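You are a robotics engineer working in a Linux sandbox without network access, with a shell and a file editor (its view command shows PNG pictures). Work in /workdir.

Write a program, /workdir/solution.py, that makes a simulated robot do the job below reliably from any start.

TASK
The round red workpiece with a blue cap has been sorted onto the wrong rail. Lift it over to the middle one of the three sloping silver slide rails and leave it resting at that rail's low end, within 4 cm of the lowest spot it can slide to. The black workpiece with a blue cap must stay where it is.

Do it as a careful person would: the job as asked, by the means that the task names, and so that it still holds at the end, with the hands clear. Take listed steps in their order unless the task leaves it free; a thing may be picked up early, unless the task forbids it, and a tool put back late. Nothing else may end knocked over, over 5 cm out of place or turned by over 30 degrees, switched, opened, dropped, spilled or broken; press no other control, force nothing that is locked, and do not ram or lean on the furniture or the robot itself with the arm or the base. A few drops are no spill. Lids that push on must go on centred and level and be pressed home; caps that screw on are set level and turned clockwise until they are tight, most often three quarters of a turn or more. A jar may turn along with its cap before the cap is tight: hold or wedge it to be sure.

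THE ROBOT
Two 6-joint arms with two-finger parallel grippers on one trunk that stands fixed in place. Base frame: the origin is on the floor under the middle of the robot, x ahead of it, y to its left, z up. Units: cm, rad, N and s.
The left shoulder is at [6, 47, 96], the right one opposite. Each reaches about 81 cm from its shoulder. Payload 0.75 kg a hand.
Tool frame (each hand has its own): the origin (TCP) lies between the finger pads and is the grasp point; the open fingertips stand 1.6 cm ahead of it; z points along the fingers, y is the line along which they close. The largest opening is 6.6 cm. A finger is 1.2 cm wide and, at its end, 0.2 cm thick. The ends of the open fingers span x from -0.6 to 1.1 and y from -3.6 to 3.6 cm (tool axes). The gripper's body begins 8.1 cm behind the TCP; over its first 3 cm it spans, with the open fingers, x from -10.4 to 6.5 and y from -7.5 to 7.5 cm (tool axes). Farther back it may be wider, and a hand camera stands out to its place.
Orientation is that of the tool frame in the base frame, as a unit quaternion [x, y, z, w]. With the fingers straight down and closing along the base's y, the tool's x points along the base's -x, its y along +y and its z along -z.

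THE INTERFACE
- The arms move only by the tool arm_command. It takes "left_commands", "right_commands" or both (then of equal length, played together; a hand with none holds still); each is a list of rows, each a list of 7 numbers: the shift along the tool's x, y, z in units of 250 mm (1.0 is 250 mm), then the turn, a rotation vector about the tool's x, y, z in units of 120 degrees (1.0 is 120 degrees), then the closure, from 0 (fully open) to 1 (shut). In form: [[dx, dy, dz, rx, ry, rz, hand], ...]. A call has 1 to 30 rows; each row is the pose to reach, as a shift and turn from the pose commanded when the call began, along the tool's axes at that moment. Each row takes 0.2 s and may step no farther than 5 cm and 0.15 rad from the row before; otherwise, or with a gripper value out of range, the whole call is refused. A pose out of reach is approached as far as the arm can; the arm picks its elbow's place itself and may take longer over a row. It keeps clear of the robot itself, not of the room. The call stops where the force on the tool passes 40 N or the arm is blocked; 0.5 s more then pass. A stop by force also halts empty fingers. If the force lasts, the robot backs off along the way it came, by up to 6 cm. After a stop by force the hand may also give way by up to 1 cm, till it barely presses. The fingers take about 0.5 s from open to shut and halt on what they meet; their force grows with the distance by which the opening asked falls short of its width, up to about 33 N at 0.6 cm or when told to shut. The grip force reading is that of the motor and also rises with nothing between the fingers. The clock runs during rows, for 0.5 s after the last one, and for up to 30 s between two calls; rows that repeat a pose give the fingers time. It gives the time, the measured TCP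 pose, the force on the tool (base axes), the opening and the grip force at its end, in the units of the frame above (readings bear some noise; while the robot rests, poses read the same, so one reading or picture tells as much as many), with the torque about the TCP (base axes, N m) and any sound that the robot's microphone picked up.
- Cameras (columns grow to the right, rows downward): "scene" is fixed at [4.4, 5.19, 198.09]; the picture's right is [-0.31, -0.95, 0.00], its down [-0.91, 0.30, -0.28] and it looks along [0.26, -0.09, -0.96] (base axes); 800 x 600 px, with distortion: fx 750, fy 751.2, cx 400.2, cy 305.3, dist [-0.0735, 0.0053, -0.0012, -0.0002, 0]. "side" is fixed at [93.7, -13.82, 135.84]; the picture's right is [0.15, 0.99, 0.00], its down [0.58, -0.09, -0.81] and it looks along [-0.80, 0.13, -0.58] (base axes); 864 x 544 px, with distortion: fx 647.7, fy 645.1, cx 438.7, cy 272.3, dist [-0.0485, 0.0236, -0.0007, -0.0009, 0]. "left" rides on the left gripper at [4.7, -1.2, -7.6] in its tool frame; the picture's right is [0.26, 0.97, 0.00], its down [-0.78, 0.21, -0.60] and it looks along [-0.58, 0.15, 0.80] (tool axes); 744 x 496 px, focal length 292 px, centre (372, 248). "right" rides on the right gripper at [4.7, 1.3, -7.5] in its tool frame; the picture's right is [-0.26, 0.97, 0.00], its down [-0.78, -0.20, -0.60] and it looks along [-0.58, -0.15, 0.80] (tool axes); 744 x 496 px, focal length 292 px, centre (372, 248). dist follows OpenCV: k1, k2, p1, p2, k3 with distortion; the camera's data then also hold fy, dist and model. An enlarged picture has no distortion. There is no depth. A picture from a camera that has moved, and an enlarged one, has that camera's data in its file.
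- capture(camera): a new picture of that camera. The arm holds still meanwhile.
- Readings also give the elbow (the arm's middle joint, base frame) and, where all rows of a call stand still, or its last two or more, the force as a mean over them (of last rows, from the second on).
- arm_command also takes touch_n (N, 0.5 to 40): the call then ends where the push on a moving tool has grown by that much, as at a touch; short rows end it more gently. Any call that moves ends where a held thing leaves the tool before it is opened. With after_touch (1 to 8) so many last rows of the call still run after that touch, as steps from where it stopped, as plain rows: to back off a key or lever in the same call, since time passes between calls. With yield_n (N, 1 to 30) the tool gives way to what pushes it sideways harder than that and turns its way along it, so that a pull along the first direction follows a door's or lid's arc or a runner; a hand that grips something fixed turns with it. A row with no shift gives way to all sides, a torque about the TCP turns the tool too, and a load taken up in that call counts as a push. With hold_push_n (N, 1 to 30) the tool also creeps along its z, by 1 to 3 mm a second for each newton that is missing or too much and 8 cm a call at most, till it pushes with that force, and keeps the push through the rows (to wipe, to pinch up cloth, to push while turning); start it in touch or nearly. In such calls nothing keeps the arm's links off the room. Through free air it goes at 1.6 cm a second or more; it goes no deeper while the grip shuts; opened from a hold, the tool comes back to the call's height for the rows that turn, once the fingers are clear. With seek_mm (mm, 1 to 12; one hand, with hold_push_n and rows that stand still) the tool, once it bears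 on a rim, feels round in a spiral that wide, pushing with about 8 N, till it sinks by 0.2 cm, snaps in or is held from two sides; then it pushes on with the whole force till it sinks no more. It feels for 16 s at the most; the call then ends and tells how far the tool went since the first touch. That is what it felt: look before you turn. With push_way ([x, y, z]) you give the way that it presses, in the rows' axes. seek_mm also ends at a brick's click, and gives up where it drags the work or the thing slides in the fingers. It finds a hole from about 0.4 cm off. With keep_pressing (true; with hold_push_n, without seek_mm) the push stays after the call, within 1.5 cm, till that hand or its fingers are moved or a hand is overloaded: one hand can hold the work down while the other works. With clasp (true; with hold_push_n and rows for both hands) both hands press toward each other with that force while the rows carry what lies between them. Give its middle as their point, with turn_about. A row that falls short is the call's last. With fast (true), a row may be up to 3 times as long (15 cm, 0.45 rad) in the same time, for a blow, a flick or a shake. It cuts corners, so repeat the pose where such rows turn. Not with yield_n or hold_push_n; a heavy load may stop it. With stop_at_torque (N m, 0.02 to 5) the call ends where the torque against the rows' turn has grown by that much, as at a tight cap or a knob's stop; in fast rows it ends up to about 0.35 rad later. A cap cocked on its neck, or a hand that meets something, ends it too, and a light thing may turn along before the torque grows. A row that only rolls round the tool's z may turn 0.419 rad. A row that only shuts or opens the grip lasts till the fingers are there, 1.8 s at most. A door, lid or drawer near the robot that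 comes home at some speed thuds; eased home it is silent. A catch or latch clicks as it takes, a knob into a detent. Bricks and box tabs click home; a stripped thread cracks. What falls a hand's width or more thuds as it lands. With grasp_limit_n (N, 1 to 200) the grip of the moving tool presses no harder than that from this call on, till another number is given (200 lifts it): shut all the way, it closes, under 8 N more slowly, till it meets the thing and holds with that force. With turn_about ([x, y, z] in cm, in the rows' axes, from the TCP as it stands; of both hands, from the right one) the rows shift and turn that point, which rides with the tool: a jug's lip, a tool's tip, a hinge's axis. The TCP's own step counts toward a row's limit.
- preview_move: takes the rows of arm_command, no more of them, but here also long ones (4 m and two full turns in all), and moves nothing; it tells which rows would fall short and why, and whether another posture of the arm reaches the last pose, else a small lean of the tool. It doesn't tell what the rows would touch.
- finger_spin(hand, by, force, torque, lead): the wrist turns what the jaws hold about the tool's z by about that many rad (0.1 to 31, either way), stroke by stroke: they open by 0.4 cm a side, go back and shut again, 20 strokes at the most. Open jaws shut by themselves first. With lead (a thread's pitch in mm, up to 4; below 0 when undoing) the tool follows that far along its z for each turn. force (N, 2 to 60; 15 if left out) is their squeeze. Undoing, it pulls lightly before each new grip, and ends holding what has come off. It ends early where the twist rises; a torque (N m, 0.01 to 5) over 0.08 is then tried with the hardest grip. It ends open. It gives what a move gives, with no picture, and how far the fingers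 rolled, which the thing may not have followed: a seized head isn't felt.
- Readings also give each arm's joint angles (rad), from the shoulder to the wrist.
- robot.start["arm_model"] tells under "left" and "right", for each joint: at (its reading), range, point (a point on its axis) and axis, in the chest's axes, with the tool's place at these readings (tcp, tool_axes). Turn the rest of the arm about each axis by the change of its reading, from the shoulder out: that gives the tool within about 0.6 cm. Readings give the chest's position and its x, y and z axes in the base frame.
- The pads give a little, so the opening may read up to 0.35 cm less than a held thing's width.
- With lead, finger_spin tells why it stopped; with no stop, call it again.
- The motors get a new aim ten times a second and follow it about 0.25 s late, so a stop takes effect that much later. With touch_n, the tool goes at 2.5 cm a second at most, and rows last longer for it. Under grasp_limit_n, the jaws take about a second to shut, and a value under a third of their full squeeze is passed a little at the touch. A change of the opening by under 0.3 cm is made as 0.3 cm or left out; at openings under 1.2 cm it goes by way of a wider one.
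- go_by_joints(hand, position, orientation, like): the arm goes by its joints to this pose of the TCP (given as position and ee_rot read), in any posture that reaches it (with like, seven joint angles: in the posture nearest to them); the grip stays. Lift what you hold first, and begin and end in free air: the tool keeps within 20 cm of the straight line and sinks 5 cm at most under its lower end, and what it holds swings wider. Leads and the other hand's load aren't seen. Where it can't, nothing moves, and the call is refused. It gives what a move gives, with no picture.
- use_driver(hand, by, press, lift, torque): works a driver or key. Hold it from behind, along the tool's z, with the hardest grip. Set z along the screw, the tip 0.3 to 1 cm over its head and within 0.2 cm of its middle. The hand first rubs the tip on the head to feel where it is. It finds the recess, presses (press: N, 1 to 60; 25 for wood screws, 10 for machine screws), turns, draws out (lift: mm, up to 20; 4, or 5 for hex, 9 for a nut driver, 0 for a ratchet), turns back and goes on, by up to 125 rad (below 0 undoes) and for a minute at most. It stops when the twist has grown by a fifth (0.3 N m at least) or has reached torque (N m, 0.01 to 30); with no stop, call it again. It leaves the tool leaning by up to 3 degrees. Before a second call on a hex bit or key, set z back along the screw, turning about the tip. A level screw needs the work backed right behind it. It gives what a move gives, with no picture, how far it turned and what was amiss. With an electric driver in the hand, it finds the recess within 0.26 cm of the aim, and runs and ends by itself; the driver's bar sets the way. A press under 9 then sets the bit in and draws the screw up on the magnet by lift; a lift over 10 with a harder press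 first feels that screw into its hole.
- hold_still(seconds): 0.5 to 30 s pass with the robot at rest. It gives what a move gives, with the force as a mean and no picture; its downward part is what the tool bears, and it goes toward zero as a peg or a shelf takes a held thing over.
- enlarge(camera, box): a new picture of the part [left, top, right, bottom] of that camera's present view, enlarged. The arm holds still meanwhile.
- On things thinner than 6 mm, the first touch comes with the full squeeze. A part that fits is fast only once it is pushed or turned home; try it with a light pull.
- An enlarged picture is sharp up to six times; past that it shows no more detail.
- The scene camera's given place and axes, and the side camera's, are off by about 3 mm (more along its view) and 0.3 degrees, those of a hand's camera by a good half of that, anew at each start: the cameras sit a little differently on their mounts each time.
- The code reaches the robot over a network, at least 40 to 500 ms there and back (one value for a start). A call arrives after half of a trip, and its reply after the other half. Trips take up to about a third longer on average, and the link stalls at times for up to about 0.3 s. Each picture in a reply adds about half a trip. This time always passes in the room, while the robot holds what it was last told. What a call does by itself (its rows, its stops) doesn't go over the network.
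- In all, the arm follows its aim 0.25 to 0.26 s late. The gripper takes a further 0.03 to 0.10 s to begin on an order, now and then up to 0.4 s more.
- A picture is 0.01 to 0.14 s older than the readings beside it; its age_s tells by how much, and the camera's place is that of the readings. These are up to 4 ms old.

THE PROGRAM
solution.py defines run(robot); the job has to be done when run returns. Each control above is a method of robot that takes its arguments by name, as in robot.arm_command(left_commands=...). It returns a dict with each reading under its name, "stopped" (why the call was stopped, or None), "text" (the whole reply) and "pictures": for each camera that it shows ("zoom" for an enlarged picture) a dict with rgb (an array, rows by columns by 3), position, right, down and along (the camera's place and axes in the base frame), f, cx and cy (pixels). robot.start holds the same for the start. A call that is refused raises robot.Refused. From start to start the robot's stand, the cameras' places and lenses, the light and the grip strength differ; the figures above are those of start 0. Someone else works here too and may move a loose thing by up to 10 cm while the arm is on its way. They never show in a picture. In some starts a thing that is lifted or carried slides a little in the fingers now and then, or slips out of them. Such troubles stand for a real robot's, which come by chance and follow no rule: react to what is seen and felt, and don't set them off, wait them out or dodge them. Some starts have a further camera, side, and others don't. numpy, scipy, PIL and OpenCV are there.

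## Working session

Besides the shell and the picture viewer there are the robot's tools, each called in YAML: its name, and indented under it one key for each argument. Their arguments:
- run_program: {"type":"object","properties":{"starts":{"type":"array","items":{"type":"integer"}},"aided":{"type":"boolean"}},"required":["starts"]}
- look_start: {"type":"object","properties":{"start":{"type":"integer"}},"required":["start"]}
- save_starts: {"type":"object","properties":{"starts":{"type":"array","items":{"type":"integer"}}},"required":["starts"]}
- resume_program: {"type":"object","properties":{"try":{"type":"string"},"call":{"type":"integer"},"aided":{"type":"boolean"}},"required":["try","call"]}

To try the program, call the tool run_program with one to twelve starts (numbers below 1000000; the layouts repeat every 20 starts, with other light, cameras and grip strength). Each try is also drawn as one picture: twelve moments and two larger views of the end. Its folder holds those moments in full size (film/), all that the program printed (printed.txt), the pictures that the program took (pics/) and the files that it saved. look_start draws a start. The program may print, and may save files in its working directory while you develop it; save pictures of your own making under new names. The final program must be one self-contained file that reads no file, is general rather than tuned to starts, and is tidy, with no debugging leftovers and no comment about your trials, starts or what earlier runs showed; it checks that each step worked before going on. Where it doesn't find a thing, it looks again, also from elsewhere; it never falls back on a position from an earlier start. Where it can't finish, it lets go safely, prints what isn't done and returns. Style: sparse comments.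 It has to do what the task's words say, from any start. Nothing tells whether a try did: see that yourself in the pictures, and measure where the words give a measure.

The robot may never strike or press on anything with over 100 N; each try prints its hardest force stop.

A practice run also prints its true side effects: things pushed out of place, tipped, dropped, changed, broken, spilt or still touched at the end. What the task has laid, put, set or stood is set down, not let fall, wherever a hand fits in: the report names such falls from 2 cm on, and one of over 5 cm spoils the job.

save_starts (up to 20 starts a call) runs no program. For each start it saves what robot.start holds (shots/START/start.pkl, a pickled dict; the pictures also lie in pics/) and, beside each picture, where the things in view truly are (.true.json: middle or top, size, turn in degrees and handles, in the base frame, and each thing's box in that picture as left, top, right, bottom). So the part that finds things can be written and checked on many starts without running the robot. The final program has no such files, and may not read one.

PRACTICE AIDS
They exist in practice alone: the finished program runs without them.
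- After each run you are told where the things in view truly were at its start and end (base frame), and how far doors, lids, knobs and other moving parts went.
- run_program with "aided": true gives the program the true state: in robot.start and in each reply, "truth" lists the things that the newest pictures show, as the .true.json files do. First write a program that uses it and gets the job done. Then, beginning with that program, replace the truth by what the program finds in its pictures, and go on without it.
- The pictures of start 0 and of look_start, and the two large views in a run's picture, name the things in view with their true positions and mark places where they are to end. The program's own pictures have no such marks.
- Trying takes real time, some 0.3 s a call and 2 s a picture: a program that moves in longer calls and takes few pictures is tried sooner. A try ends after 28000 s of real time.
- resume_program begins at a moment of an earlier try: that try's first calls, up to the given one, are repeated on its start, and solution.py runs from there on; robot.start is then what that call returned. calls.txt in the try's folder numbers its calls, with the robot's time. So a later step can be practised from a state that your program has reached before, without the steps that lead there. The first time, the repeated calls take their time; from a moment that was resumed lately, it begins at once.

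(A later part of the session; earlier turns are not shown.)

View /workdir/dev/m.jpg

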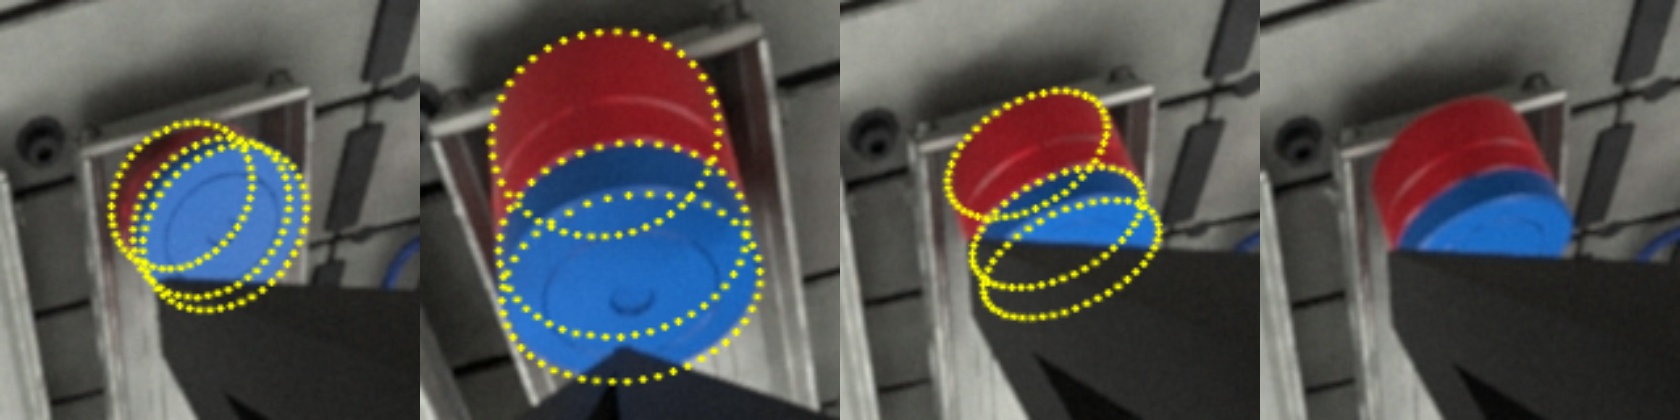

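```bash
cd /workdir; ls; ls dev runs; cat dev/build.sh; cat dev/see.py
```

```text
__pycache__
dev
pics
runs
shots
solution.py
start0
dev:
act.py
act_v1.py
base.py
build.sh
exp1.py
hyst.py
keep.pkl
lag.py
m.jpg
m.png
m0.jpg
m1.jpg
m2.jpg
m3.jpg
meas.py
mont.py
rect.py
replay.py
see.py
see_v1.py
t1.py
t10.py
t11.py
t2.py
t3.py
t4.py
t5.py
t6.py
t7.py
t8.py
t9.py
tail.py

runs:
002_start2
003_start0
003_start1
003_start5
005_start2
006_start0
006_start1
006_start10
006_start3
006_start4
006_start5
006_start6
006_start7
006_start8
006_start9
007_start1
007_start3
008_start1
008_start3
008_start4
008_start5
009_start10
009_start11
009_start12
009_start13
009_start14
009_start15
009_start16
009_start17
009_start6
009_start7
009_start8
009_start9
#!/bin/bash
cd /workdir; (echo "import copy"; cat dev/see.py dev/act.py ${1:-dev/tail.py}) > solution.py; python3 -m py_compile solution.py && echo built
import cv2
import numpy as np
from scipy.ndimage import map_coordinates
from scipy.spatial.transform import Rotation

# Part sizes in cm. Rail frame: origin on the middle rail's floor at its low
# end, x up the slope, y across the rails, z out of the floor.
SLOPE = np.radians(21)
RAIL_PITCH, RAIL_HALF, RAIL_LENGTH, WALL = 7.63, 2.78, 24.0, 1.35
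RADIUS, BODY, HEIGHT, CHAMFER = 1.95, 2.5, 3.5, 0.12
LOWEST = 2.15
BLUE, RED = 0.16, 0.12
FINGERTIP = 1.6


def pose(rotation=np.eye(3), position=(0, 0, 0)):
    frame = np.eye(4)
    frame[:3, :3], frame[:3, 3] = rotation, position
    return frame


def turn(vector):
    return Rotation.from_rotvec(vector).as_matrix()


def turn_of(rotation):
    return Rotation.from_matrix(rotation).as_rotvec()


def apply(frame, points):
    return np.asarray(points, float) @ frame[:3, :3].T + frame[:3, 3]


def unit(vector):
    return vector / np.linalg.norm(vector, axis=-1, keepdims=True)


inv = np.linalg.inv


def sample(image, pixels):
    order = 0 if image.dtype == bool else 1
    return map_coordinates(image, [pixels[..., 1], pixels[..., 0]], order=order, mode='nearest')


class View:
    """An undistorted picture with its camera."""

    def __init__(self, picture):
        self.focal = np.array([picture['f'], picture.get('fy', picture['f'])], float)
        self.centre = np.array([picture['cx'], picture['cy']], float) - 0.5
        axes = np.column_stack([picture[k] for k in ('right', 'down', 'along')])
        self.frame = pose(Rotation.from_matrix(axes).as_matrix(), picture['position'])
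        self.matrix = np.array([[self.focal[0], 0, self.centre[0]], [0, self.focal[1], self.centre[1]], [0, 0, 1]])
        rgb = np.ascontiguousarray(picture['rgb'], np.uint8)
        if picture.get('dist') is not None:
            rgb = cv2.undistort(rgb, self.matrix, np.array(picture['dist'], float))
        self.rgb = rgb.astype(np.float32)
        self.shade = np.log(self.rgb.mean(2) + 20)
        self.free = np.zeros(rgb.shape[:2], np.uint8)
        self.free[3:-3, 3:-3] = 1
        r, g, b = cv2.split(cv2.GaussianBlur(self.rgb, (0, 0), 0.8))
        self.blue = (b - r) / (b + r + 20)
        self.red = (r - np.maximum(g, b)) / (r + g + 20)
        self.tints = [cv2.GaussianBlur(tint, (0, 0), 0.6) for tint in (b - r, r - g)]

    def pixel(self, points):
        return points[..., :2] / np.maximum(points[..., 2:], 0.5) * self.focal + self.centre

    def ray(self, pixels):
        flat = (np.asarray(pixels, float) - self.centre) / self.focal
        return unit(np.concatenate([flat, np.ones(flat.shape[:-1] + (1,))], -1))

    def cover(self, points, margin=0):
        """The mask of a convex body given by its points, `margin` px wider all round."""
        hull = cv2.convexHull(self.pixel(points).clip(-5000, 5000).round().astype(np.int32))
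        mask = cv2.fillConvexPoly(np.zeros_like(self.free), hull, 1)
        return (cv2.polylines(mask, [hull], True, 1, 2 * margin) if margin else mask) > 0

    def grey(self):
        """1 where neither a finger nor anything blue hides the rails."""
        blue = cv2.dilate((self.blue > BLUE).astype(np.uint8), np.ones((9, 9), np.uint8))
        return (self.free > blue).astype(np.float32)


def rail_outline():
    """Points on the rails' outer top edges, with the edges' directions and outward normals."""
    rows = []
    for middle in (-RAIL_PITCH, 0, RAIL_PITCH):
        for side in (-1, 1):
            for x in np.geomspace(8.3, 7 + RAIL_LENGTH, 32) - 8:
                rows.append([x, middle + side * RAIL_HALF, WALL, 1, 0, 0, 0, side, 0])
        for y in np.linspace(-2.4, 2.4, 18):
            rows.append([0, middle + y, WALL - 0.05, 0, 1, 0, -1, 0, 0])
    return np.split(np.array(rows), 3, axis=1)


EDGE_POINTS, EDGE_ALONG, EDGE_OUT = rail_outline()
END_EDGE = EDGE_ALONG[:, 1] > 0
EDGE_GLOW = 0.6  # px by which blur widens the thin bright wall tops


def edge_pixels(view, rails):
    at = view.pixel(apply(rails, EDGE_POINTS))
    along = view.pixel(apply(rails, EDGE_POINTS + 0.1 * EDGE_ALONG)) - at
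    out = view.pixel(apply(rails, EDGE_POINTS + 0.1 * EDGE_OUT)) - at
    normal = unit(along[:, ::-1] * [1, -1] + 1e-9)
    normal *= np.sign((normal * out).sum(1, keepdims=True))
    return at + EDGE_GLOW * normal, normal


def gradients(view, blur):
    shade, grey = cv2.GaussianBlur(view.shade, (0, 0), blur), view.grey()
    return [cv2.Sobel(shade, cv2.CV_32F, dx, 1 - dx, ksize=1) * blur * grey for dx in (1, 0)] + [grey]


def darkening(gradient, pixels, normal):
    return -(sample(gradient[0], pixels) * normal[..., 0] + sample(gradient[1], pixels) * normal[..., 1])


def snap_rails(view, rails, gradient, reaches):
    """Pulls the outline onto bright-to-dark edges. Gives the pose, the share of the
    visible outline that lies on such an edge, and the number of points on the end plates."""
    for reach in reaches:
        at, normal = edge_pixels(view, rails)
        steps = np.arange(-reach, reach + 0.1, 0.5)
        fall = darkening(gradient, at[:, None] + steps[:, None] * normal[:, None], normal[:, None])
        peak = np.zeros(fall.shape, bool)
        peak[:, 1:-1] = (fall[:, 1:-1] > fall[:, :-2]) & (fall[:, 1:-1] >= fall[:, 2:])
        merit = peak * np.tanh(fall / 0.25) * np.exp(-0.7 * (steps / reach) ** 2)
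        best = merit.argmax(1).clip(1, len(steps) - 2)
        rows = np.arange(len(at))
        a, b, c = (fall[rows, best + k] for k in (-1, 0, 1))
        offset = steps[best] + 0.25 * np.clip((a - c) / (a - 2 * b + c - 1e-9), -1, 1)
        visible = sample(gradient[2], at) > 0.99
        found = visible & (merit[rows, best] > 0.08)
        if found.sum() < 30:
            return rails, 0.0, 0
        basis = np.vstack([np.zeros(6), np.diag([1e-4] * 3 + [1e-3] * 3)])
        moved = np.array([view.pixel(apply(rails @ pose(turn(k[:3]), k[3:]), EDGE_POINTS)) for k in basis])
        slope = (((moved[1:] - moved[0]) * normal).sum(2) / basis[1:].sum(1)[:, None]).T[found]
        step = np.zeros(6)
        for _ in range(5):
            weight = 1 / (1 + ((offset[found] - slope @ step) / (0.25 * reach)) ** 2) ** 2
            lhs = slope.T @ (slope * weight[:, None]) + np.diag([3e3] * 3 + [2.0] * 3)
            step = np.linalg.solve(lhs, slope.T @ (weight * offset[found]))
        rails = rails @ pose(turn(step[:3]), step[3:])
    on_edge = found & (np.abs(offset) < 1.0)
    return rails, on_edge.sum() / max(visible.sum(), 70), int((on_edge & END_EDGE).sum())


def grid(*axes):
    return np.stack(np.meshgrid(*axes), -1).reshape(-1, len(axes))


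SWING = 0.012 * np.arange(-14, 15)
SWINGS = np.array([pose(rotation) for rotation in turn(grid(SWING, SWING, SWING[::2]))])
SHIFTS = np.array([pose(position=p) for p in grid(*(0.15 * np.arange(-n, n + 1) for n in (10, 10, 3)))])


def fit_rails(view, guess, wide):
    """The rails' pose in the camera's frame and the share of their outline that fits.
    The guess may be off by 1.5 cm or, with `wide`, by ten degrees of view."""
    guesses = SWINGS @ guess if wide else guess @ SHIFTS
    coarse, fine = gradients(view, 2.5), gradients(view, 1.0)
    pixels = view.pixel(np.einsum('nij,pj->npi', guesses[:, :3, :3], EDGE_POINTS[::2]) + guesses[:, None, :3, 3])
    score = np.tanh(darkening(coarse, pixels, edge_pixels(view, guess)[1][::2]) / 0.2).sum(1)
    starts = [guess]
    for _ in range(8 if wide else 3):
        best = score.argmax()
        starts.append(guesses[best])
        score[np.linalg.norm(pixels - pixels[best], axis=2).mean(1) < (9 if wide else 5)] = -np.inf
    reaches = (12, 9, 7) * wide + (6, 4, 3, 3, 2, 2)
    return max((snap_rails(view, start, fine, reaches) for start in starts), key=lambda fit: fit[1] + 0.004 * fit[2])


def search_rails(view):
    """Looks for the three rails anywhere within reach: bright bands that are plain along
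    their length, with darker gaps. Gives a score and their pose in the base frame."""
    cell = 0.25
    smooth, to_camera = cv2.GaussianBlur(view.shade, (0, 0), 0.9), inv(view.frame)
    middles = (-RAIL_PITCH, 0, RAIL_PITCH)

    def band(image, start, end, width, places):
        size = max(1, round(width / cell)) | 1, max(1, round((end - start) / cell))
        mean = cv2.blur(image, size, anchor=(size[0] // 2, 0))
        mean = np.roll(mean, -round(start / cell), 0)
        return sum(np.roll(mean, -round(y / cell), 1) for y in places) / len(places)

    def best_in(frame, low, high):
        shape = np.round((np.array(high) - low) / cell).astype(int)
        plane = np.array([[0, cell, low[0]], [cell, 0, low[1]], [0, 0, WALL], [0, 0, 1]])
        warp = view.matrix @ (to_camera @ frame)[:3] @ plane
        flat = cv2.warpPerspective(smooth, warp, (int(shape[1]), int(shape[0])), borderMode=cv2.BORDER_REPLICATE,
                                   flags=cv2.INTER_LINEAR | cv2.WARP_INVERSE_MAP)
        across, up = (cv2.Sobel(flat, cv2.CV_32F, dx, 1 - dx, ksize=1) for dx in (1, 0))
        sides, marks = np.tanh(across / 0.15), np.tanh((up / 0.15) ** 2)
        score = 0.5 * (band(sides, 0, RAIL_LENGTH, 0, [y - RAIL_HALF for y in middles])
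                       - band(sides, 0, RAIL_LENGTH, 0, [y + RAIL_HALF for y in middles]))
        gaps = (-RAIL_PITCH / 2, RAIL_PITCH / 2)
        bright = band(flat, 1, RAIL_LENGTH, 4.5, middles) - band(flat, 1, RAIL_LENGTH, 1.5, gaps)
        score += 0.7 * np.tanh(bright / 0.5)
        score += band(marks, 1, RAIL_LENGTH, 1.5, gaps) - 3 * band(marks, 1.8, RAIL_LENGTH + 0.2, 4.5, middles)
        score += 0.1 * band(marks, -0.5, 0.25, 4.5, middles)
        score += 0.1 * band(marks, RAIL_LENGTH + 0.25, RAIL_LENGTH + 1.25, 4.5, middles)
        score = score[:-round((RAIL_LENGTH + 1.5) / cell)]
        i, j = np.unravel_index(score.argmax(), score.shape)
        return float(score[i, j]), frame @ pose(position=[low[0] + i * cell, low[1] + j * cell, 0])

    def sloped(yaw, position):
        return pose(turn([0, 0, np.radians(yaw)]) @ turn([0, -SLOPE, 0]), position)

    rough = max((best_in(sloped(yaw, [0, 0, height]), (15, -50), (105, 50)) + (yaw,)
                 for yaw in range(-24, 25, 3) for height in range(45, 86, 2)), key=lambda item: item[0])
    return max((best_in(sloped(rough[2] + yaw, apply(rough[1], [0, 0, rise])), (-6, -18), (34, 18))
                for yaw in np.arange(-2, 2.1, 0.5) for rise in np.arange(-3, 3.1, 0.5)), key=lambda item: item[0])


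def finger_corners(opening, side, back):
    """A finger's outline as the hand camera sees it, from its tip to `back` cm behind (tool frame)."""
    y = side * opening / 2
    tip = np.array([[0.94, y, FINGERTIP], [-0.09, y, FINGERTIP]])
    root = tip + back * np.array([[0.17, side * 0.535, -1], [-0.18, 0, -1]])
    return np.array([root[0], tip[0], tip[1], root[1]])


def fit_mount(views, tool, opening):
    """Corrects the tool's pose in the hand camera's frame by the outline of the open fingers."""
    points, along = [], []
    for side in (-1, 1):
        corners = finger_corners(opening, side, 2.6)
        for a, b, count in zip(corners, corners[1:], (14, 8, 14)):
            points += [a + t * (b - a) for t in np.linspace(0.12, 0.88, count)]
            along += [side * unit(b - a)] * count
    points, view = np.array(points), views[0]

    def pixels(shift):
        return view.pixel(apply(tool, points + shift))

    normal = unit(pixels(0.05 * np.array(along)) - pixels(0))[:, ::-1] * [1, -1]
    slopes = [gradients(v, 1.2) for v in views]
    best = np.zeros(3)
    for step, count in ((0.06, 10), (0.015, 5)):
        shifts = best + grid(*[step * np.arange(-count, count + 1)] * 3)
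        at = pixels(shifts[:, None])
        score = np.mean([np.tanh(darkening(g, at, normal) / 0.6).mean(1) for g in slopes], 0)
        best = shifts[(score - 0.05 * (shifts ** 2).sum(1)).argmax()]
    return tool @ pose(position=best)


def hide_fingers(view, tool, opening):
    for side in (-1, 1):
        view.free[view.cover(apply(tool, finger_corners(opening, side, 7.5)), 6)] = 0


def rings(*radius_and_height):
    angle = np.linspace(0, 2 * np.pi, 180, endpoint=False)
    return np.vstack([np.column_stack([r * np.cos(angle), r * np.sin(angle), np.full(180, h)])
                      for r, h in radius_and_height])


# Workpiece frame: origin in the middle of its foot, z toward the cap.
CAP_POINTS = rings((RADIUS - CHAMFER, HEIGHT), (RADIUS, HEIGHT - CHAMFER), (RADIUS, BODY))
BODY_POINTS = rings((RADIUS, BODY), (RADIUS, 0))
COMPASS = rings((1, 0))[::2, :2]


def piece_edges(view, piece, reach):
    """Silhouette points of cap and body with their outward directions, the distance from
    each to the edge of its colour (nan where there is none), and which are the cap's."""
    steps, rows = np.arange(-reach, reach + 0.1, 0.25), []
    cap_in_front = inv(piece)[2, 3] > BODY
    for is_cap, points, tint, strong in ((True, CAP_POINTS, view.tints[0], view.blue > BLUE),
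                                         (False, BODY_POINTS, view.tints[1], view.red > RED)):
        rim = points[(view.pixel(apply(piece, points)) @ COMPASS.T).argmax(0)]
        at = view.pixel(apply(piece, rim))
        line = at[:, None] + steps[:, None] * COMPASS[:, None]
        fall = sample(tint, line - 0.75 * COMPASS[:, None]) - sample(tint, line + 0.75 * COMPASS[:, None])
        offset = steps[fall.argmax(1)]
        edge = at + offset[:, None] * COMPASS
        found = (fall.max(1) > 5) & sample(strong, edge - 2.5 * COMPASS)
        found &= (edge > 2).all(1) & (edge < np.array(tint.shape[::-1]) - 3).all(1)
        shown = (rim[:, 2] != BODY) | (is_cap == cap_in_front)
        rows.append(np.column_stack([rim, COMPASS, np.where(found, offset, np.nan), [is_cap] * len(rim)])[shown])
    rows = np.vstack(rows)
    return rows[:, :3], rows[:, 3:5], rows[:, 5], rows[:, 6] > 0


def fit_piece(view, piece, stiffness=300):
    """Pulls the workpiece's silhouette onto the edges of its blue and its red; `stiffness` holds
    its axis to the guess. Gives its pose in the camera's frame and the share of the outline that fits."""
    basis = np.diag([1e-4] * 2 + [1e-3] * 3)
    top, leaning = pose(position=[0, 0, HEIGHT]), np.zeros(2)

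    def moved(step):
        return piece @ top @ pose(turn([*step[:2], 0]), step[2:]) @ inv(top)

    for reach in (12, 9, 7, 5, 3, 2, 2):
        rim, out, offset, is_cap = piece_edges(view, piece, reach)
        trust, found = np.where(is_cap, 1.0, 0.3), ~np.isnan(offset)
        if found.sum() < 30:
            return piece, 0.0
        at = view.pixel(apply(piece, rim))
        slope = np.array([((view.pixel(apply(moved(k), rim)) - at) * out).sum(1) / k.sum() for k in basis]).T[found]
        prior, step = np.diag([stiffness] * 2 + [0.1] * 3), np.zeros(5)
        for scale in (2, 1, 0.5, 0.3, 0.3):
            weight = trust[found] / (1 + ((offset[found] - slope @ step) / (scale * reach)) ** 2) ** 2
            step = np.linalg.solve(slope.T @ (slope * weight[:, None]) + prior,
                                   slope.T @ (weight * offset[found]) - prior @ np.r_[leaning, 0, 0, 0])
        piece, leaning = moved(step), leaning + step[:2]
    return piece, float(np.average(np.abs(offset) < 1.0, weights=trust))


def standing(axis, position):
    """A pose with its z along `axis`."""
    return pose(Rotation.align_vectors([axis], [[0, 0, 1]])[0].as_matrix(), position)


def find_pieces(view, upright):
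    """Poses (camera frame) of the things with a round blue cap and red beside it,
    in any attitude. Where the picture leaves the axis open, it is taken as `upright`."""
    blue = cv2.morphologyEx((view.blue > BLUE).astype(np.uint8), cv2.MORPH_OPEN, np.ones((5, 5), np.uint8))
    red = view.ray(np.argwhere(view.red > 1.3 * RED)[:, ::-1])
    for contour in cv2.findContours(blue, cv2.RETR_EXTERNAL, cv2.CHAIN_APPROX_NONE)[0]:
        if cv2.contourArea(contour) < 300:
            continue
        rays = view.ray(contour[:, 0])
        middle = unit(rays.mean(0))
        size = np.percentile(np.arccos((rays @ middle).clip(-1, 1)), 85)
        beside = red[red @ middle > np.cos(1.9 * size)]
        if len(beside) < 15:
            continue
        away = unit(np.cross(middle, np.cross(middle, beside.mean(0))))
        axes = [upright] + [np.sin(tilt) * away - np.cos(tilt) * middle for tilt in np.radians(np.arange(15, 125, 15))]
        centre = middle * RADIUS / np.tan(size)
        fits = [fit_piece(view, standing(axis, centre - (HEIGHT - 0.5) * axis)) for axis in axes]
        piece, share = max(fits, key=lambda fit: fit[1] + 0.08 * (fit is fits[0]))
        if share > 0.5:
            yield piece, share
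```

```bash
cd /workdir; cat dev/act.py; cat dev/tail.py; cat dev/replay.py; cat dev/t10.py
```

```text
def find_caps(view, axes):
    """Poses (camera frame) of all things with a round blue cap that stand along one of `axes`."""
    mask = cv2.morphologyEx((view.blue > BLUE).astype(np.uint8), cv2.MORPH_OPEN, np.ones((7, 7), np.uint8))
    found = []
    for contour in cv2.findContours(mask, cv2.RETR_EXTERNAL, cv2.CHAIN_APPROX_NONE)[0]:
        if cv2.contourArea(contour) < 400:
            continue
        rays = view.ray(contour[:, 0])
        middle = unit(rays.mean(0))
        distance = RADIUS / np.tan(np.percentile(np.arccos((rays @ middle).clip(-1, 1)), 80))
        guesses = [pose(axis, middle * distance - (HEIGHT - 0.4) * axis[:, 2]) for axis in axes]
        piece, share = max((fit_cap(view, guess, 1e6) for guess in guesses), key=lambda fit: fit[1])
        if share > 0.5:
            found.append(piece)
    return found


def looks_red(view, piece):
    """Whether the body shows red just under the cap."""
    band = view.cover(apply(piece, rings((RADIUS, BODY), (RADIUS, WALL))))
    shown = band & ~view.cover(apply(piece, CAP_POINTS), 1) & (view.free > 0)
    return shown.sum() >= 15 and np.percentile(view.red[shown], 65) > RED


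class Unfinished(Exception):
    pass


class Arm:
    """Straight moves that first take up the slack which friction leaves in the three big joints."""
    GIVE = np.array([4.0, 7.0, 3.6]) * 1e-3  # rad per N m

    def __init__(self, robot, hand):
        self.robot, self.hand, self.reading = robot, hand, robot.start
        self.model = robot.start['arm_model'][hand]
        self.joints = [j for j, axis in enumerate(self.model['axis']) if np.any(axis)]
        self.friction = np.array([[0.4, 4.0, 2.4], [-0.4, -2.2, -1.9]])  # N m, turning back and forth
        self.closure = 0.0

    @property
    def tool(self):
        return pose(Rotation.from_quat(self.reading[self.hand + '_ee_rot']).as_matrix(),
                    self.reading[self.hand + '_position'])

    @property
    def angles(self):
        return np.array(self.reading[self.hand + '_joint angles'])[self.joints]

    @property
    def opening(self):
        return self.reading[self.hand + '_gripper_width']

    def state(self):
        """The Jacobian and the torques on the three big joints."""
        frame, axes, points = np.eye(4), np.zeros((6, 3)), np.zeros((6, 3))
        for k, (j, angle) in enumerate(zip(self.joints, self.angles)):
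            axes[k], points[k] = frame[:3, :3] @ self.model['axis'][j], apply(frame, self.model['point'][j])
            rotation = turn(axes[k] * (angle - self.model['at'][j]))
            frame = pose(rotation, points[k] - rotation @ points[k]) @ frame
        jacobian = np.hstack([np.cross(axes, apply(frame, self.model['tcp']) - points), axes]).T
        return jacobian, np.cross(axes[:3], points[4] - points[:3]) @ self.reading[self.hand + '_force'] / 100

    def send(self, twists):
        rows = [[*map(float, t[:3] / 25), *map(float, t[3:] / np.radians(120)), self.closure] for t in twists]
        self.reading = self.robot.arm_command(**{self.hand + '_commands': rows})
        if self.reading['stopped'] or self.reading.get('sound'): print('  STOP', self.reading['stopped'], self.reading.get('sound'))
        return not self.reading['stopped']

    def move(self, goal, pace=3.0):
        """Goes to a pose, `pace` cm a row. False if the move was stopped."""
        tool, before, (jacobian, load) = self.tool, self.angles[:3], self.state()
        twist = np.r_[goal[:3, 3] - tool[:3, 3], turn_of(goal[:3, :3] @ tool[:3, :3].T)]
        wanted = np.linalg.lstsq(jacobian, twist, rcond=1e-5)[0][:3]
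        slack = (load - self.friction[(wanted > 0).astype(int), range(3)]) * np.sign(wanted)
        taken = (np.abs(wanted) > [0.002, 0.002, 0.005]) & (slack > 0.2 * (self.friction[0] - self.friction[1]))
        lead = jacobian[:, :3] @ (taken * np.sign(wanted) * np.minimum(slack * self.GIVE, 0.055))
        count = int(np.ceil(max(np.linalg.norm(twist[:3]) / pace, np.linalg.norm(twist[3:]) / 0.1, 1)))
        shares = np.arange(0 if np.linalg.norm(lead[:3]) > 0.5 else 1, min(count, 28) + 2).clip(0, count) / count
        axes = turn(jacobian[3:, :3] @ (-load * self.GIVE)) @ tool[:3, :3]
        if not self.send([((lead + share * twist).reshape(2, 3) @ axes).ravel() for share in shares]):
            return False
        moved, load = self.angles[:3] - before, self.state()[1]
        for j in np.flatnonzero(np.abs(moved) > 0.05):
            self.friction[int(moved[j] > 0), j] += 0.4 * (load[j] - self.friction[int(moved[j] > 0), j])
        print('    mv', wanted * 1000, moved * 1000, taken * 1, load, self.reading[self.hand + '_force'])
        return shares[-1] == 1 or self.move(goal, pace)

    def grip(self, closure):
        self.closure = closure
        self.send([np.zeros(6)] * 2)


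# Tool axes in the rail frame: fingers square to the rails' floor, closing across the rails.
SQUARE = np.diag([-1.0, 1.0, -1.0])
GRIP_HEIGHT = WALL + 0.3 + FINGERTIP
PAD_MIDDLE = 0.3
CARRY_HEIGHT = WALL + 1.5
SET_DOWN = 1.2  # gap to the end plate, which the workpiece closes by sliding


class Job:
    def __init__(self, robot):
        self.robot = robot
        self.arms = {hand: Arm(robot, hand) for hand in ('left', 'right')}
        self.arm = self.rails = self.in_camera = self.camera = self.view = self.held = None
        self.open_views = []
        self.grip_height = GRIP_HEIGHT
        self.regrips = 2

    def picture(self, camera):
        return View(self.robot.capture(camera=camera)['pictures'][camera])

    def travel(self, goal, arm=None):
        if not (arm or self.arm).move(goal):
            raise Unfinished('the arm met something on its way')

    def park(self, arm):
        shoulder = np.array(arm.model['point'][1]) + self.robot.start['chest position']
        self.travel(pose(SQUARE, shoulder * [1, 0.55, 1] + [20, 0, 14]), arm)

    def prepare(self):
        """Finds the rails with the fixed cameras, chooses the nearer arm and parks the other."""
        for arm in self.arms.values():
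            rise = self.robot.start['chest position'][2] + 12 - arm.tool[2, 3]
            if rise > 1:
                self.travel(pose(position=[0, 0, rise]) @ arm.tool, arm)
        cameras = [name for name in ('scene', 'side') if name in self.robot.start['pictures']]
        for attempt in range(2):
            for camera in cameras:
                score, self.rails = search_rails(self.picture(camera))
                print('rails', camera, round(score, 2), self.rails[:3, 3])
                if score > 1.15:
                    near, far = ('left', 'right') if self.rails[1, 3] > 0 else ('right', 'left')
                    self.arm = self.arms[near]
                    self.park(self.arms[far])
                    return
            for arm in self.arms.values():
                self.park(arm)
        raise Unfinished('the slide rails were not found')

    def look(self, wide=False):
        """Takes a hand picture and updates where the rails lie as the arm reads it."""
        arm = self.arm
        self.view = view = self.picture(arm.hand)
        if arm.opening > 6.4 and len(self.open_views) < 4:
            self.open_views.append(copy.deepcopy(view))
            start = self.robot.start
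            nominal = inv(View(start['pictures'][arm.hand]).frame) @ Arm(self.robot, arm.hand).tool
            self.in_camera = fit_mount(self.open_views, nominal, arm.opening)
        hide_fingers(view, self.in_camera, arm.opening)
        self.camera = arm.tool @ inv(self.in_camera)
        guess = inv(self.camera) @ self.rails
        rails, share, ends = fit_rails(view, guess, wide)
        self.dbg = share, ends, inv(guess) @ rails
        change = inv(guess) @ rails
        print('  look share %.2f ends %d' % (share, ends), 'change', change[:3, 3], np.degrees(turn_of(change[:3, :3])),
              'tool', (inv(rails) @ self.in_camera)[:3, 3], np.degrees(turn_of((inv(rails) @ self.in_camera)[:3, :3] @ SQUARE)))
        sound = share > 0.5 and np.linalg.norm(change[:3, 3]) < (7.5 if wide else 1.6)
        if sound:
            self.rails = self.camera @ rails
        else: print('  LOOK REJECTED')
        return sound

    @property
    def tool(self):
        return inv(self.rails) @ self.arm.tool

    def find_piece(self, near=None):
        """The red workpiece's pose in the rail frame, if the last picture shows it. From
        straight above its body is hidden; it is then known by lying `near` its last place."""
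        to_rails = inv(self.rails) @ self.camera
        axes = [to_rails[:3, :3].T @ turn([0, lean, 0]) for lean in (0, SLOPE)]
        for cap in find_caps(self.view, axes):
            piece, red = to_rails @ cap, looks_red(self.view, cap)
            if np.linalg.norm(piece[:3, 3]) < 30: print('  cap', piece[:3, 3], piece[:3, 2], red)
            same = near is not None and np.linalg.norm(piece[:3, 3] - near[:3, 3]) < 1.5
            if same or (red and np.linalg.norm(piece[:3, 3]) < 30):
                return piece
        return None

    def find_rails(self):
        for y in (0, 5, -5):
            self.travel(self.rails @ pose(SQUARE, [LOWEST, y, 24]))
            if self.look(wide=True):
                return
        raise Unfinished('the hand camera did not find the slide rails')

    def survey(self):
        """Looks from one place after another until the red workpiece shows."""
        for x, y in ((-1, 0), (-3, 7), (-6, -3), (8, 4), (-6, 12)):
            self.travel(self.rails @ pose(SQUARE, [x, y, 15]))
            self.look()
            piece = self.find_piece()
            if piece is not None:
                return piece
        raise Unfinished('the red workpiece was not found')

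    def withdraw(self, height):
        rise = height - self.tool[2, 3]
        if rise > 0:
            self.travel(self.arm.tool @ pose(position=[0, 0, -rise]))

    def grip_pose(self, piece):
        return pose(SQUARE, [piece[0, 3] + PAD_MIDDLE, piece[1, 3], self.grip_height])

    def pick(self, piece):
        """Comes down on the workpiece in ever shorter steps and grips it. False if that failed."""
        height = 7.0
        for _ in range(14):
            if not self.arm.move(self.rails @ self.grip_pose(piece) @ pose(position=[0, 0, -height]), 0.5 + height / 2):
                return False
            self.look()
            piece = self.find_piece(piece if height else None)
            if piece is None:
                return False
            x, y, z = (inv(self.grip_pose(piece)) @ self.tool)[:3, 3]
            aside = max(abs(x), abs(y)) / 0.45
            print('pick', round(height, 2), np.array([x, y, -z]))
            if aside < 1 and -0.28 < z < 0.17:
                break
            if aside > 2 - 0.3 * z:
                height = max(-z, 3.0)
            elif z > -0.28:
                height = 1.5
            else:
                height = max(-0.45 * z - 0.45, 0.0)
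        else:
            return False
        self.arm.grip(1.0)
        print('grip', self.arm.opening, self.arm.reading['right_finger_force'])
        if self.arm.opening > 2 * RADIUS + 0.5:
            self.grip_height += 0.15
        self.held = inv(self.tool) @ piece
        return self.holding()

    def holding(self):
        return abs(self.arm.opening - 2 * RADIUS) < 0.5

    def inspect(self):
        """The held workpiece's pose in the rail frame; None if it has left the fingers."""
        self.look()
        pads = pose(position=[PAD_MIDDLE, 0, 1])
        guesses = [self.held] + [pose(position=[0, 0, sink]) @ pads @ pose(turn([0, swing, 0])) @ inv(pads) @ self.held
                                 for sink in (0, 0.8) for swing in (-0.4, 0, 0.4)]
        best, best_share = None, 0.5
        for guess in guesses:
            cap, share = fit_cap(self.view, self.in_camera @ guess, 300)
            if share > best_share:
                best, best_share = cap, share
            if share > 0.8:
                break
        if best is None or not self.holding():
            print('LOST', self.arm.opening, best_share)
            return None
        self.held = inv(self.in_camera) @ best
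        print('  held', self.held[:3, 3], self.held[:3, 2], round(best_share, 2), self.arm.opening)
        return self.tool @ self.held

    def carry(self):
        """Takes the held workpiece over to the middle rail and lowers it to the floor. If it
        sags in the fingers before the crossing, it is put back for a new grip."""
        lane, last = 0.0, np.inf
        for _ in range(16):
            piece = self.inspect()
            if piece is None:
                return
            points = apply(piece, BODY_POINTS)
            low, y = points[:, 2].min(), points[:, 1].mean()
            nearest = RAIL_PITCH * np.clip(round(y / RAIL_PITCH), -1, 1)
            if self.regrips and nearest != lane and abs(y - nearest) < 1 and apply(self.held, [0, 0, HEIGHT])[2] > 0.9:
                lane, self.regrips = nearest, self.regrips - 1
                print('REGRIP')
            inside = low < WALL - 0.4
            print('carry low %.2f y %.2f gap %.2f' % (low, y, points[:, 0].min()))
            if abs(y - lane) > (1.0 if inside else 0.3 + 0.35 * max(low - WALL, 0)):
                aim = (y, CARRY_HEIGHT) if low < WALL + 0.6 else (lane, CARRY_HEIGHT)
            elif low < 0.2 or (low < 0.6 and low > last - 0.08):
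                return
            elif low > WALL + 0.9:
                aim = lane, WALL + 0.4
            else:
                aim = lane, max(0.45 * low - 0.35, -0.08)
            last = low
            shift = [SET_DOWN - points[:, 0].min(), aim[0] - y, aim[1] - low]
            if not self.arm.move(self.rails @ pose(SQUARE, self.tool[:3, 3] + shift), 0.4 + aim[1] * 0.6):
                self.withdraw(self.tool[2, 3] + 1.5)

    def release(self):
        self.arm.grip(0.0)
        self.withdraw(10)

    def sort(self):
        self.prepare()
        self.find_rails()
        for _ in range(8):
            piece = self.survey()
            x, y, z = piece[:3, 3]
            if abs(x - LOWEST) < 1.5 and abs(y) < 0.9 and abs(z) < 0.7:
                self.withdraw(22)
                return
            if self.pick(piece):
                self.carry()
            self.release()
        raise Unfinished('too many attempts')


def run(robot):
    job = Job(robot)
    try:
        job.sort()
        print('Done.')
    except (Unfinished, robot.Refused) as reason:
        print('Not done:', reason)


import pickle
np.set_printoptions(precision=2, suppress=True, linewidth=200)
_run = run


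class _Spy:
    def __init__(self, robot):
        self.robot, self.start, self.Refused = robot, robot.start, robot.Refused
        self.log = [('start', {}, robot.start)]

    def __getattr__(self, name):
        def call(**kw):
            r = getattr(self.robot, name)(**kw)
            self.log.append((name, kw, r))
            if name == 'capture':
                print('  #%d' % (len(self.log) - 1), [(t['centre'], t['tilt']) for t in r.get('truth', []) if t['name'] == 'capped workpiece'])
            return r
        return call


def run(robot):
    import sys, io, contextlib
    spy, buf = _Spy(robot), io.StringIO()
    try:
        with contextlib.redirect_stdout(buf):
            _run(spy)
    finally:
        for name, kw, r in spy.log:
            for p in r.get('pictures', {}).values():
                p['rgb'] = cv2.imencode('.jpg', p['rgb'], [1, 97, cv2.IMWRITE_JPEG_SAMPLING_FACTOR, cv2.IMWRITE_JPEG_SAMPLING_FACTOR_444])[1]
        pickle.dump(spy.log, open('log.pkl', 'wb'))
        text = buf.getvalue()
        open('out.txt', 'w').write(text)
        print(text.splitlines()[-1], {k: text.count(k) for k in ('STOP', 'LOST', 'REGRIP', 'REJECTED', 'grip ', 'pick ', 'carry ') if k in text})
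import sys, pickle, copy, io, contextlib, time, numpy as np
exec(open('/workdir/dev/see.py').read()); exec(open('/workdir/dev/act.py').read())
np.set_printoptions(precision=2, suppress=True, linewidth=200)
def load(d):
    log=pickle.load(open(d+'/log.pkl','rb'))
    for n,kw,r in log:
        for p in r.get('pictures',{}).values():
            if p['rgb'].ndim<3: p['rgb']=cv2.imdecode(p['rgb'],1)
    return log
class Fake:
    Refused=RuntimeError
    def __init__(s,log): s.log=log; s.start=log[0][2]; s.i=0
    def capture(s,camera): return s.log[s.i][2]
def quiet(f,*a,**k):
    with contextlib.redirect_stdout(io.StringIO()): return f(*a,**k)
def draw(view,rails,name=None,piece=None):
    im=view.rgb[...,::-1].astype(np.uint8).copy()
    if rails is not None:
        at,_=edge_pixels(view,rails); g=view.grey()
        for p,v in zip(at,sample(g,at)): cv2.circle(im,(int(p[0]*4),int(p[1]*4)),5,(0,255,0) if v>.99 else (0,0,255),-1,cv2.LINE_AA,2)
    if piece is not None:
        for p in view.pixel(apply(piece,rings((RADIUS,0),(RADIUS,BODY),(RADIUS,HEIGHT))))[::4]: cv2.circle(im,(int(p[0]*4),int(p[1]*4)),3,(0,255,255),-1,cv2.LINE_AA,2)
    if name: cv2.imwrite(name,im)
    return im
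def looks(d):
    """yields (index, job, previous tool) before each hand picture; rails are set from the fixed camera"""
    log=load(d); rob=Fake(log); job=Job(rob); job.arm=job.arms['right']; first=True; prev=None
    for i,(n,kw,r) in enumerate(log):
        rob.i=i
        if n=='arm_command' and 'right_commands' in kw: job.arm.reading=r
        if n=='capture' and kw['camera']!='right': job.rails=search_rails(View(r['pictures'][kw['camera']]))[1]
        if n=='capture' and kw['camera']=='right':
            yield i,job,prev
            prev=job.arm.tool
exec(open('/workdir/dev/replay.py').read())
for d in sys.argv[2:]:
    print(d)
    for k,(i,job,prev) in enumerate(looks(d)):
        if k>=int(sys.argv[1]): break
        ok=quiet(job.look,prev is None); s,e,c=job.dbg
        to=inv(job.rails)@job.camera; t=time.time()
        fs=[(to@p,sh) for p,sh in find_pieces(job.view,to[2,:3])]
        tr=[(x['centre'],x['tilt']) for x in job.robot.log[i][2].get('truth',[]) if x['name']=='capped workpiece' and x['centre'][1]<20]
        print('  %d rails %.2f z %.1f t %.2f'%(i,s,job.tool[2,3],time.time()-t),tr,' | '.join('%s %s %.2f'%(p[:3,3],p[:3,2],sh) for p,sh in fs))
```

View /workdir/start0/pics/000_scene.png

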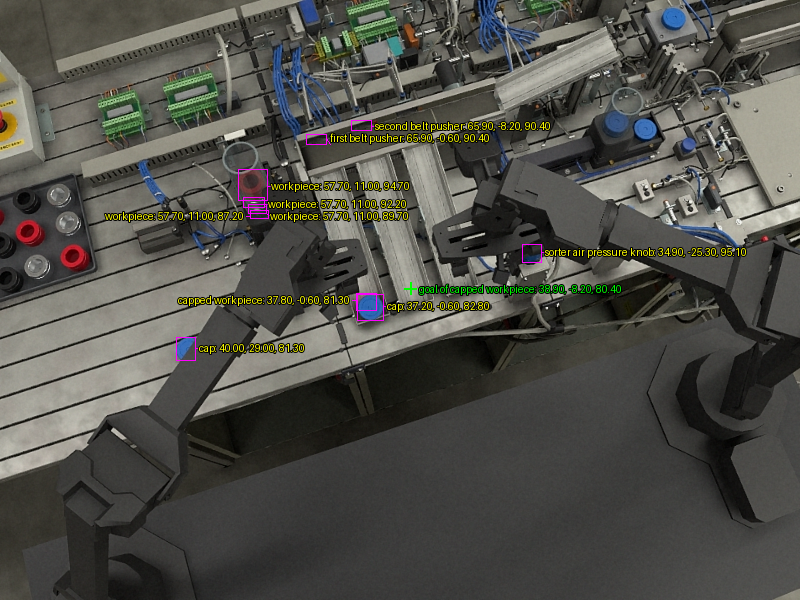

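```bash
cd /workdir; cat runs/009_start17/out.txt | grep -v "mv " ; ls runs/009_start17 runs/009_start17/film; cat dev/mont.py; cat dev/t11.py
```

```text
  #3 [([42.8, -0.6, 81.3], 21), ([45.0, 29.0, 79.7], 0)]
rails scene 1.57 [41.65 -8.   80.06]
  #6 [([42.8, -0.6, 81.3], 21), ([45.0, 29.0, 79.7], 0)]
  look share 0.82 ends 48 change [ 1.68 -1.06 -0.09] [-2.99 -3.61  2.93] tool [ 2.28 -0.6  26.28] [ 4.28  2.44 -3.37]
  #8 [([42.8, -0.6, 81.3], 21), ([45.0, 29.0, 79.7], 0)]
  look share 0.46 ends 28 change [-1.    0.99 -0.29] [-0.92  3.04 -0.21] tool [-0.66 -1.11 15.26] [ 1.12 -3.28  0.47]
  LOOK REJECTED
  cap [  8.13 -20.33   9.9 ] [ 0. -0.  1.] False
  cap [1.05 8.66 0.59] [-0. -0.  1.] True
  #10 [([42.8, -0.6, 81.3], 21), ([45.0, 29.0, 79.7], 0)]
  look share 0.66 ends 16 change [-0.16  0.72 -0.08] [-2.77 -0.31  0.81] tool [ 2.18  7.56 10.61] [ 2.93 -0.13 -1.27]
  cap [1.58 7.75 1.02] [ 0. -0.  1.] True
pick 7.0 [-0.31 -0.19  7.36]
  #12 [([42.8, -0.6, 81.3], 21), ([45.0, 29.0, 79.7], 0)]
  look share 0.85 ends 49 change [-0.87  0.25  0.23] [1.33 0.23 0.03] tool [2.4  7.85 5.71] [-1.38  0.46 -0.01]
  cap [2.04 7.82 0.68] [-0. -0.  1.] True
pick 2.86 [-0.06  0.03  2.46]
  #14 [([42.8, -0.6, 81.3], 21), ([45.0, 29.0, 79.7], 0)]
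  look share 0.89 ends 35 change [-0.18  0.37  0.38] [ 2.33 -0.12  0.57] tool [2.79 7.35 3.32] [-2.73  0.21 -0.35]
  cap [ 2.15  7.64 -0.04] [-0.  0.  1.] True
pick 0.66 [-0.33 -0.29  0.07]
grip 3.88 32.7
  #16 [([42.6, -0.8, 81.6], 21), ([45.0, 29.0, 79.7], 0)]
  look share 0.85 ends 33 change [-0.04  0.02 -0.03] [ 0.1  -0.12  0.02] tool [2.69 7.5  3.14] [-2.32  0.07 -0.14]
  held [0.51 0.02 2.84] [ 0.01 -0.02 -1.  ] 0.78 3.88
carry low 0.25 y 7.43 gap 0.20
  #18 [([42.5, -0.7, 84.4], 21), ([45.0, 29.0, 79.7], 0)]
  look share 0.87 ends 44 change [ 0.18 -0.22 -0.09] [-0.27  0.02 -0.19] tool [3.54 7.52 5.76] [-0.58 -0.13 -0.16]
  held [0.49 0.01 2.84] [ 0.02 -0.01 -1.  ] 0.71 3.88
carry low 2.88 y 7.49 gap 1.04
  #20 [([42.7, -8.1, 84.8], 21)]
  look share 0.73 ends 27 change [-0.63  0.07 -0.36] [-0.03  0.34  0.97] tool [4.05 0.07 6.07] [-0.01  0.35 -0.99]
  held [0.48 0.01 2.84] [ 0.03 -0.01 -1.  ] 0.68 3.88
carry low 3.19 y 0.07 gap 1.55
  #22 [([43.2, -8.3, 83.6], 21)]
  look share 0.82 ends 37 change [-0.06  0.07  0.14] [-0.28  0.59  0.11] tool [ 3.87 -0.13  4.66] [ 0.64 -0.42  0.1 ]
  held [0.51 0.01 2.84] [ 0.02 -0.01 -1.  ] 0.72 3.88
carry low 1.75 y -0.12 gap 1.38
  #24 [([43.6, -8.3, 82.4], 21)]
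  look share 0.82 ends 35 change [-0.05  0.1  -0.11] [ 0.38 -0.47 -0.06] tool [ 3.88 -0.12  3.49] [-0.46 -0.03  0.07]
  held [ 0.53 -0.    2.83] [ 0.01 -0.01 -1.  ] 0.77 3.88
carry low 0.64 y -0.15 gap 1.38
  #26 [([43.9, -8.3, 81.8], 21)]
  look share 0.81 ends 34 change [-0.05  0.04 -0.02] [0.02 0.12 0.09] tool [ 3.9  -0.06  2.77] [-0.16  0.09 -0.2 ]
  held [0.52 0.01 2.83] [ 0.01 -0.02 -1.  ] 0.66 3.88
carry low -0.09 y -0.07 gap 1.40
  STOP stopped in row 4 (right hand): the force on the tool passed its limit at 40 N (the readings are from after the stop); the commanded pose is now the measured one None
Not done: the arm met something on its way
runs/009_start17:
calls.txt
film
film.png
log.pkl
out.txt
pics
printed.txt
solution.py

runs/009_start17/film:
00_0s.png
01_3s.png
02_3s.png
03_9s.png
04_15s.png
05_15s.png
06_20s.png
07_20s.png
08_25s.png
09_32s.png
10_32s.png
11_34s.png
import sys, cv2, numpy as np
out, cols, w = sys.argv[1], int(sys.argv[2]), int(sys.argv[3])
ims=[]
for f in sys.argv[4:]:
    im=cv2.imread(f); h=int(w*2/3)
    k=min(w/im.shape[1],h/im.shape[0]); im=cv2.resize(im,None,fx=k,fy=k,interpolation=cv2.INTER_AREA)
    c=np.zeros((h,w,3),np.uint8); c[:im.shape[0],:im.shape[1]]=im[:h,:w]
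    p=f.split('/'); cv2.putText(c,(p[1] if len(p)>2 else '')+' '+p[-1][:-4],(5,18),0,.55,(0,255,255),1); ims.append(c)
while len(ims)%cols: ims.append(ims[0]*0)
cv2.imwrite(out,np.vstack([np.hstack(ims[i:i+cols]) for i in range(0,len(ims),cols)]))
exec(open('/workdir/dev/replay.py').read())
ims=[]
_fp=fit_piece
def fit_piece(v,p,s=300):
    r=_fp(v,p,s); q=TO@r[0]; g=TO@p; print('     ',g[:3,3],g[:3,2],'->',q[:3,3],q[:3,2],round(r[1],2)); return r
for i,job,prev in looks('runs/009_start11'):
    quiet(job.look,prev is None)
    if i in (8,21,25,35):
        v=job.view; TO=inv(job.rails)@job.camera; print(i)
        ps=list(find_pieces(v,TO[2,:3]))
        c=v.pixel(apply(inv(TO),[2,7.6,2.5])).astype(int)
        im=draw(v,None,None,ps[0][0] if ps else None)
        ims.append(cv2.resize(im[max(c[1]-80,0):c[1]+80,c[0]-80:c[0]+80],(420,420)))
    if i>35: break
cv2.imwrite('dev/m.jpg',np.hstack(ims))
```

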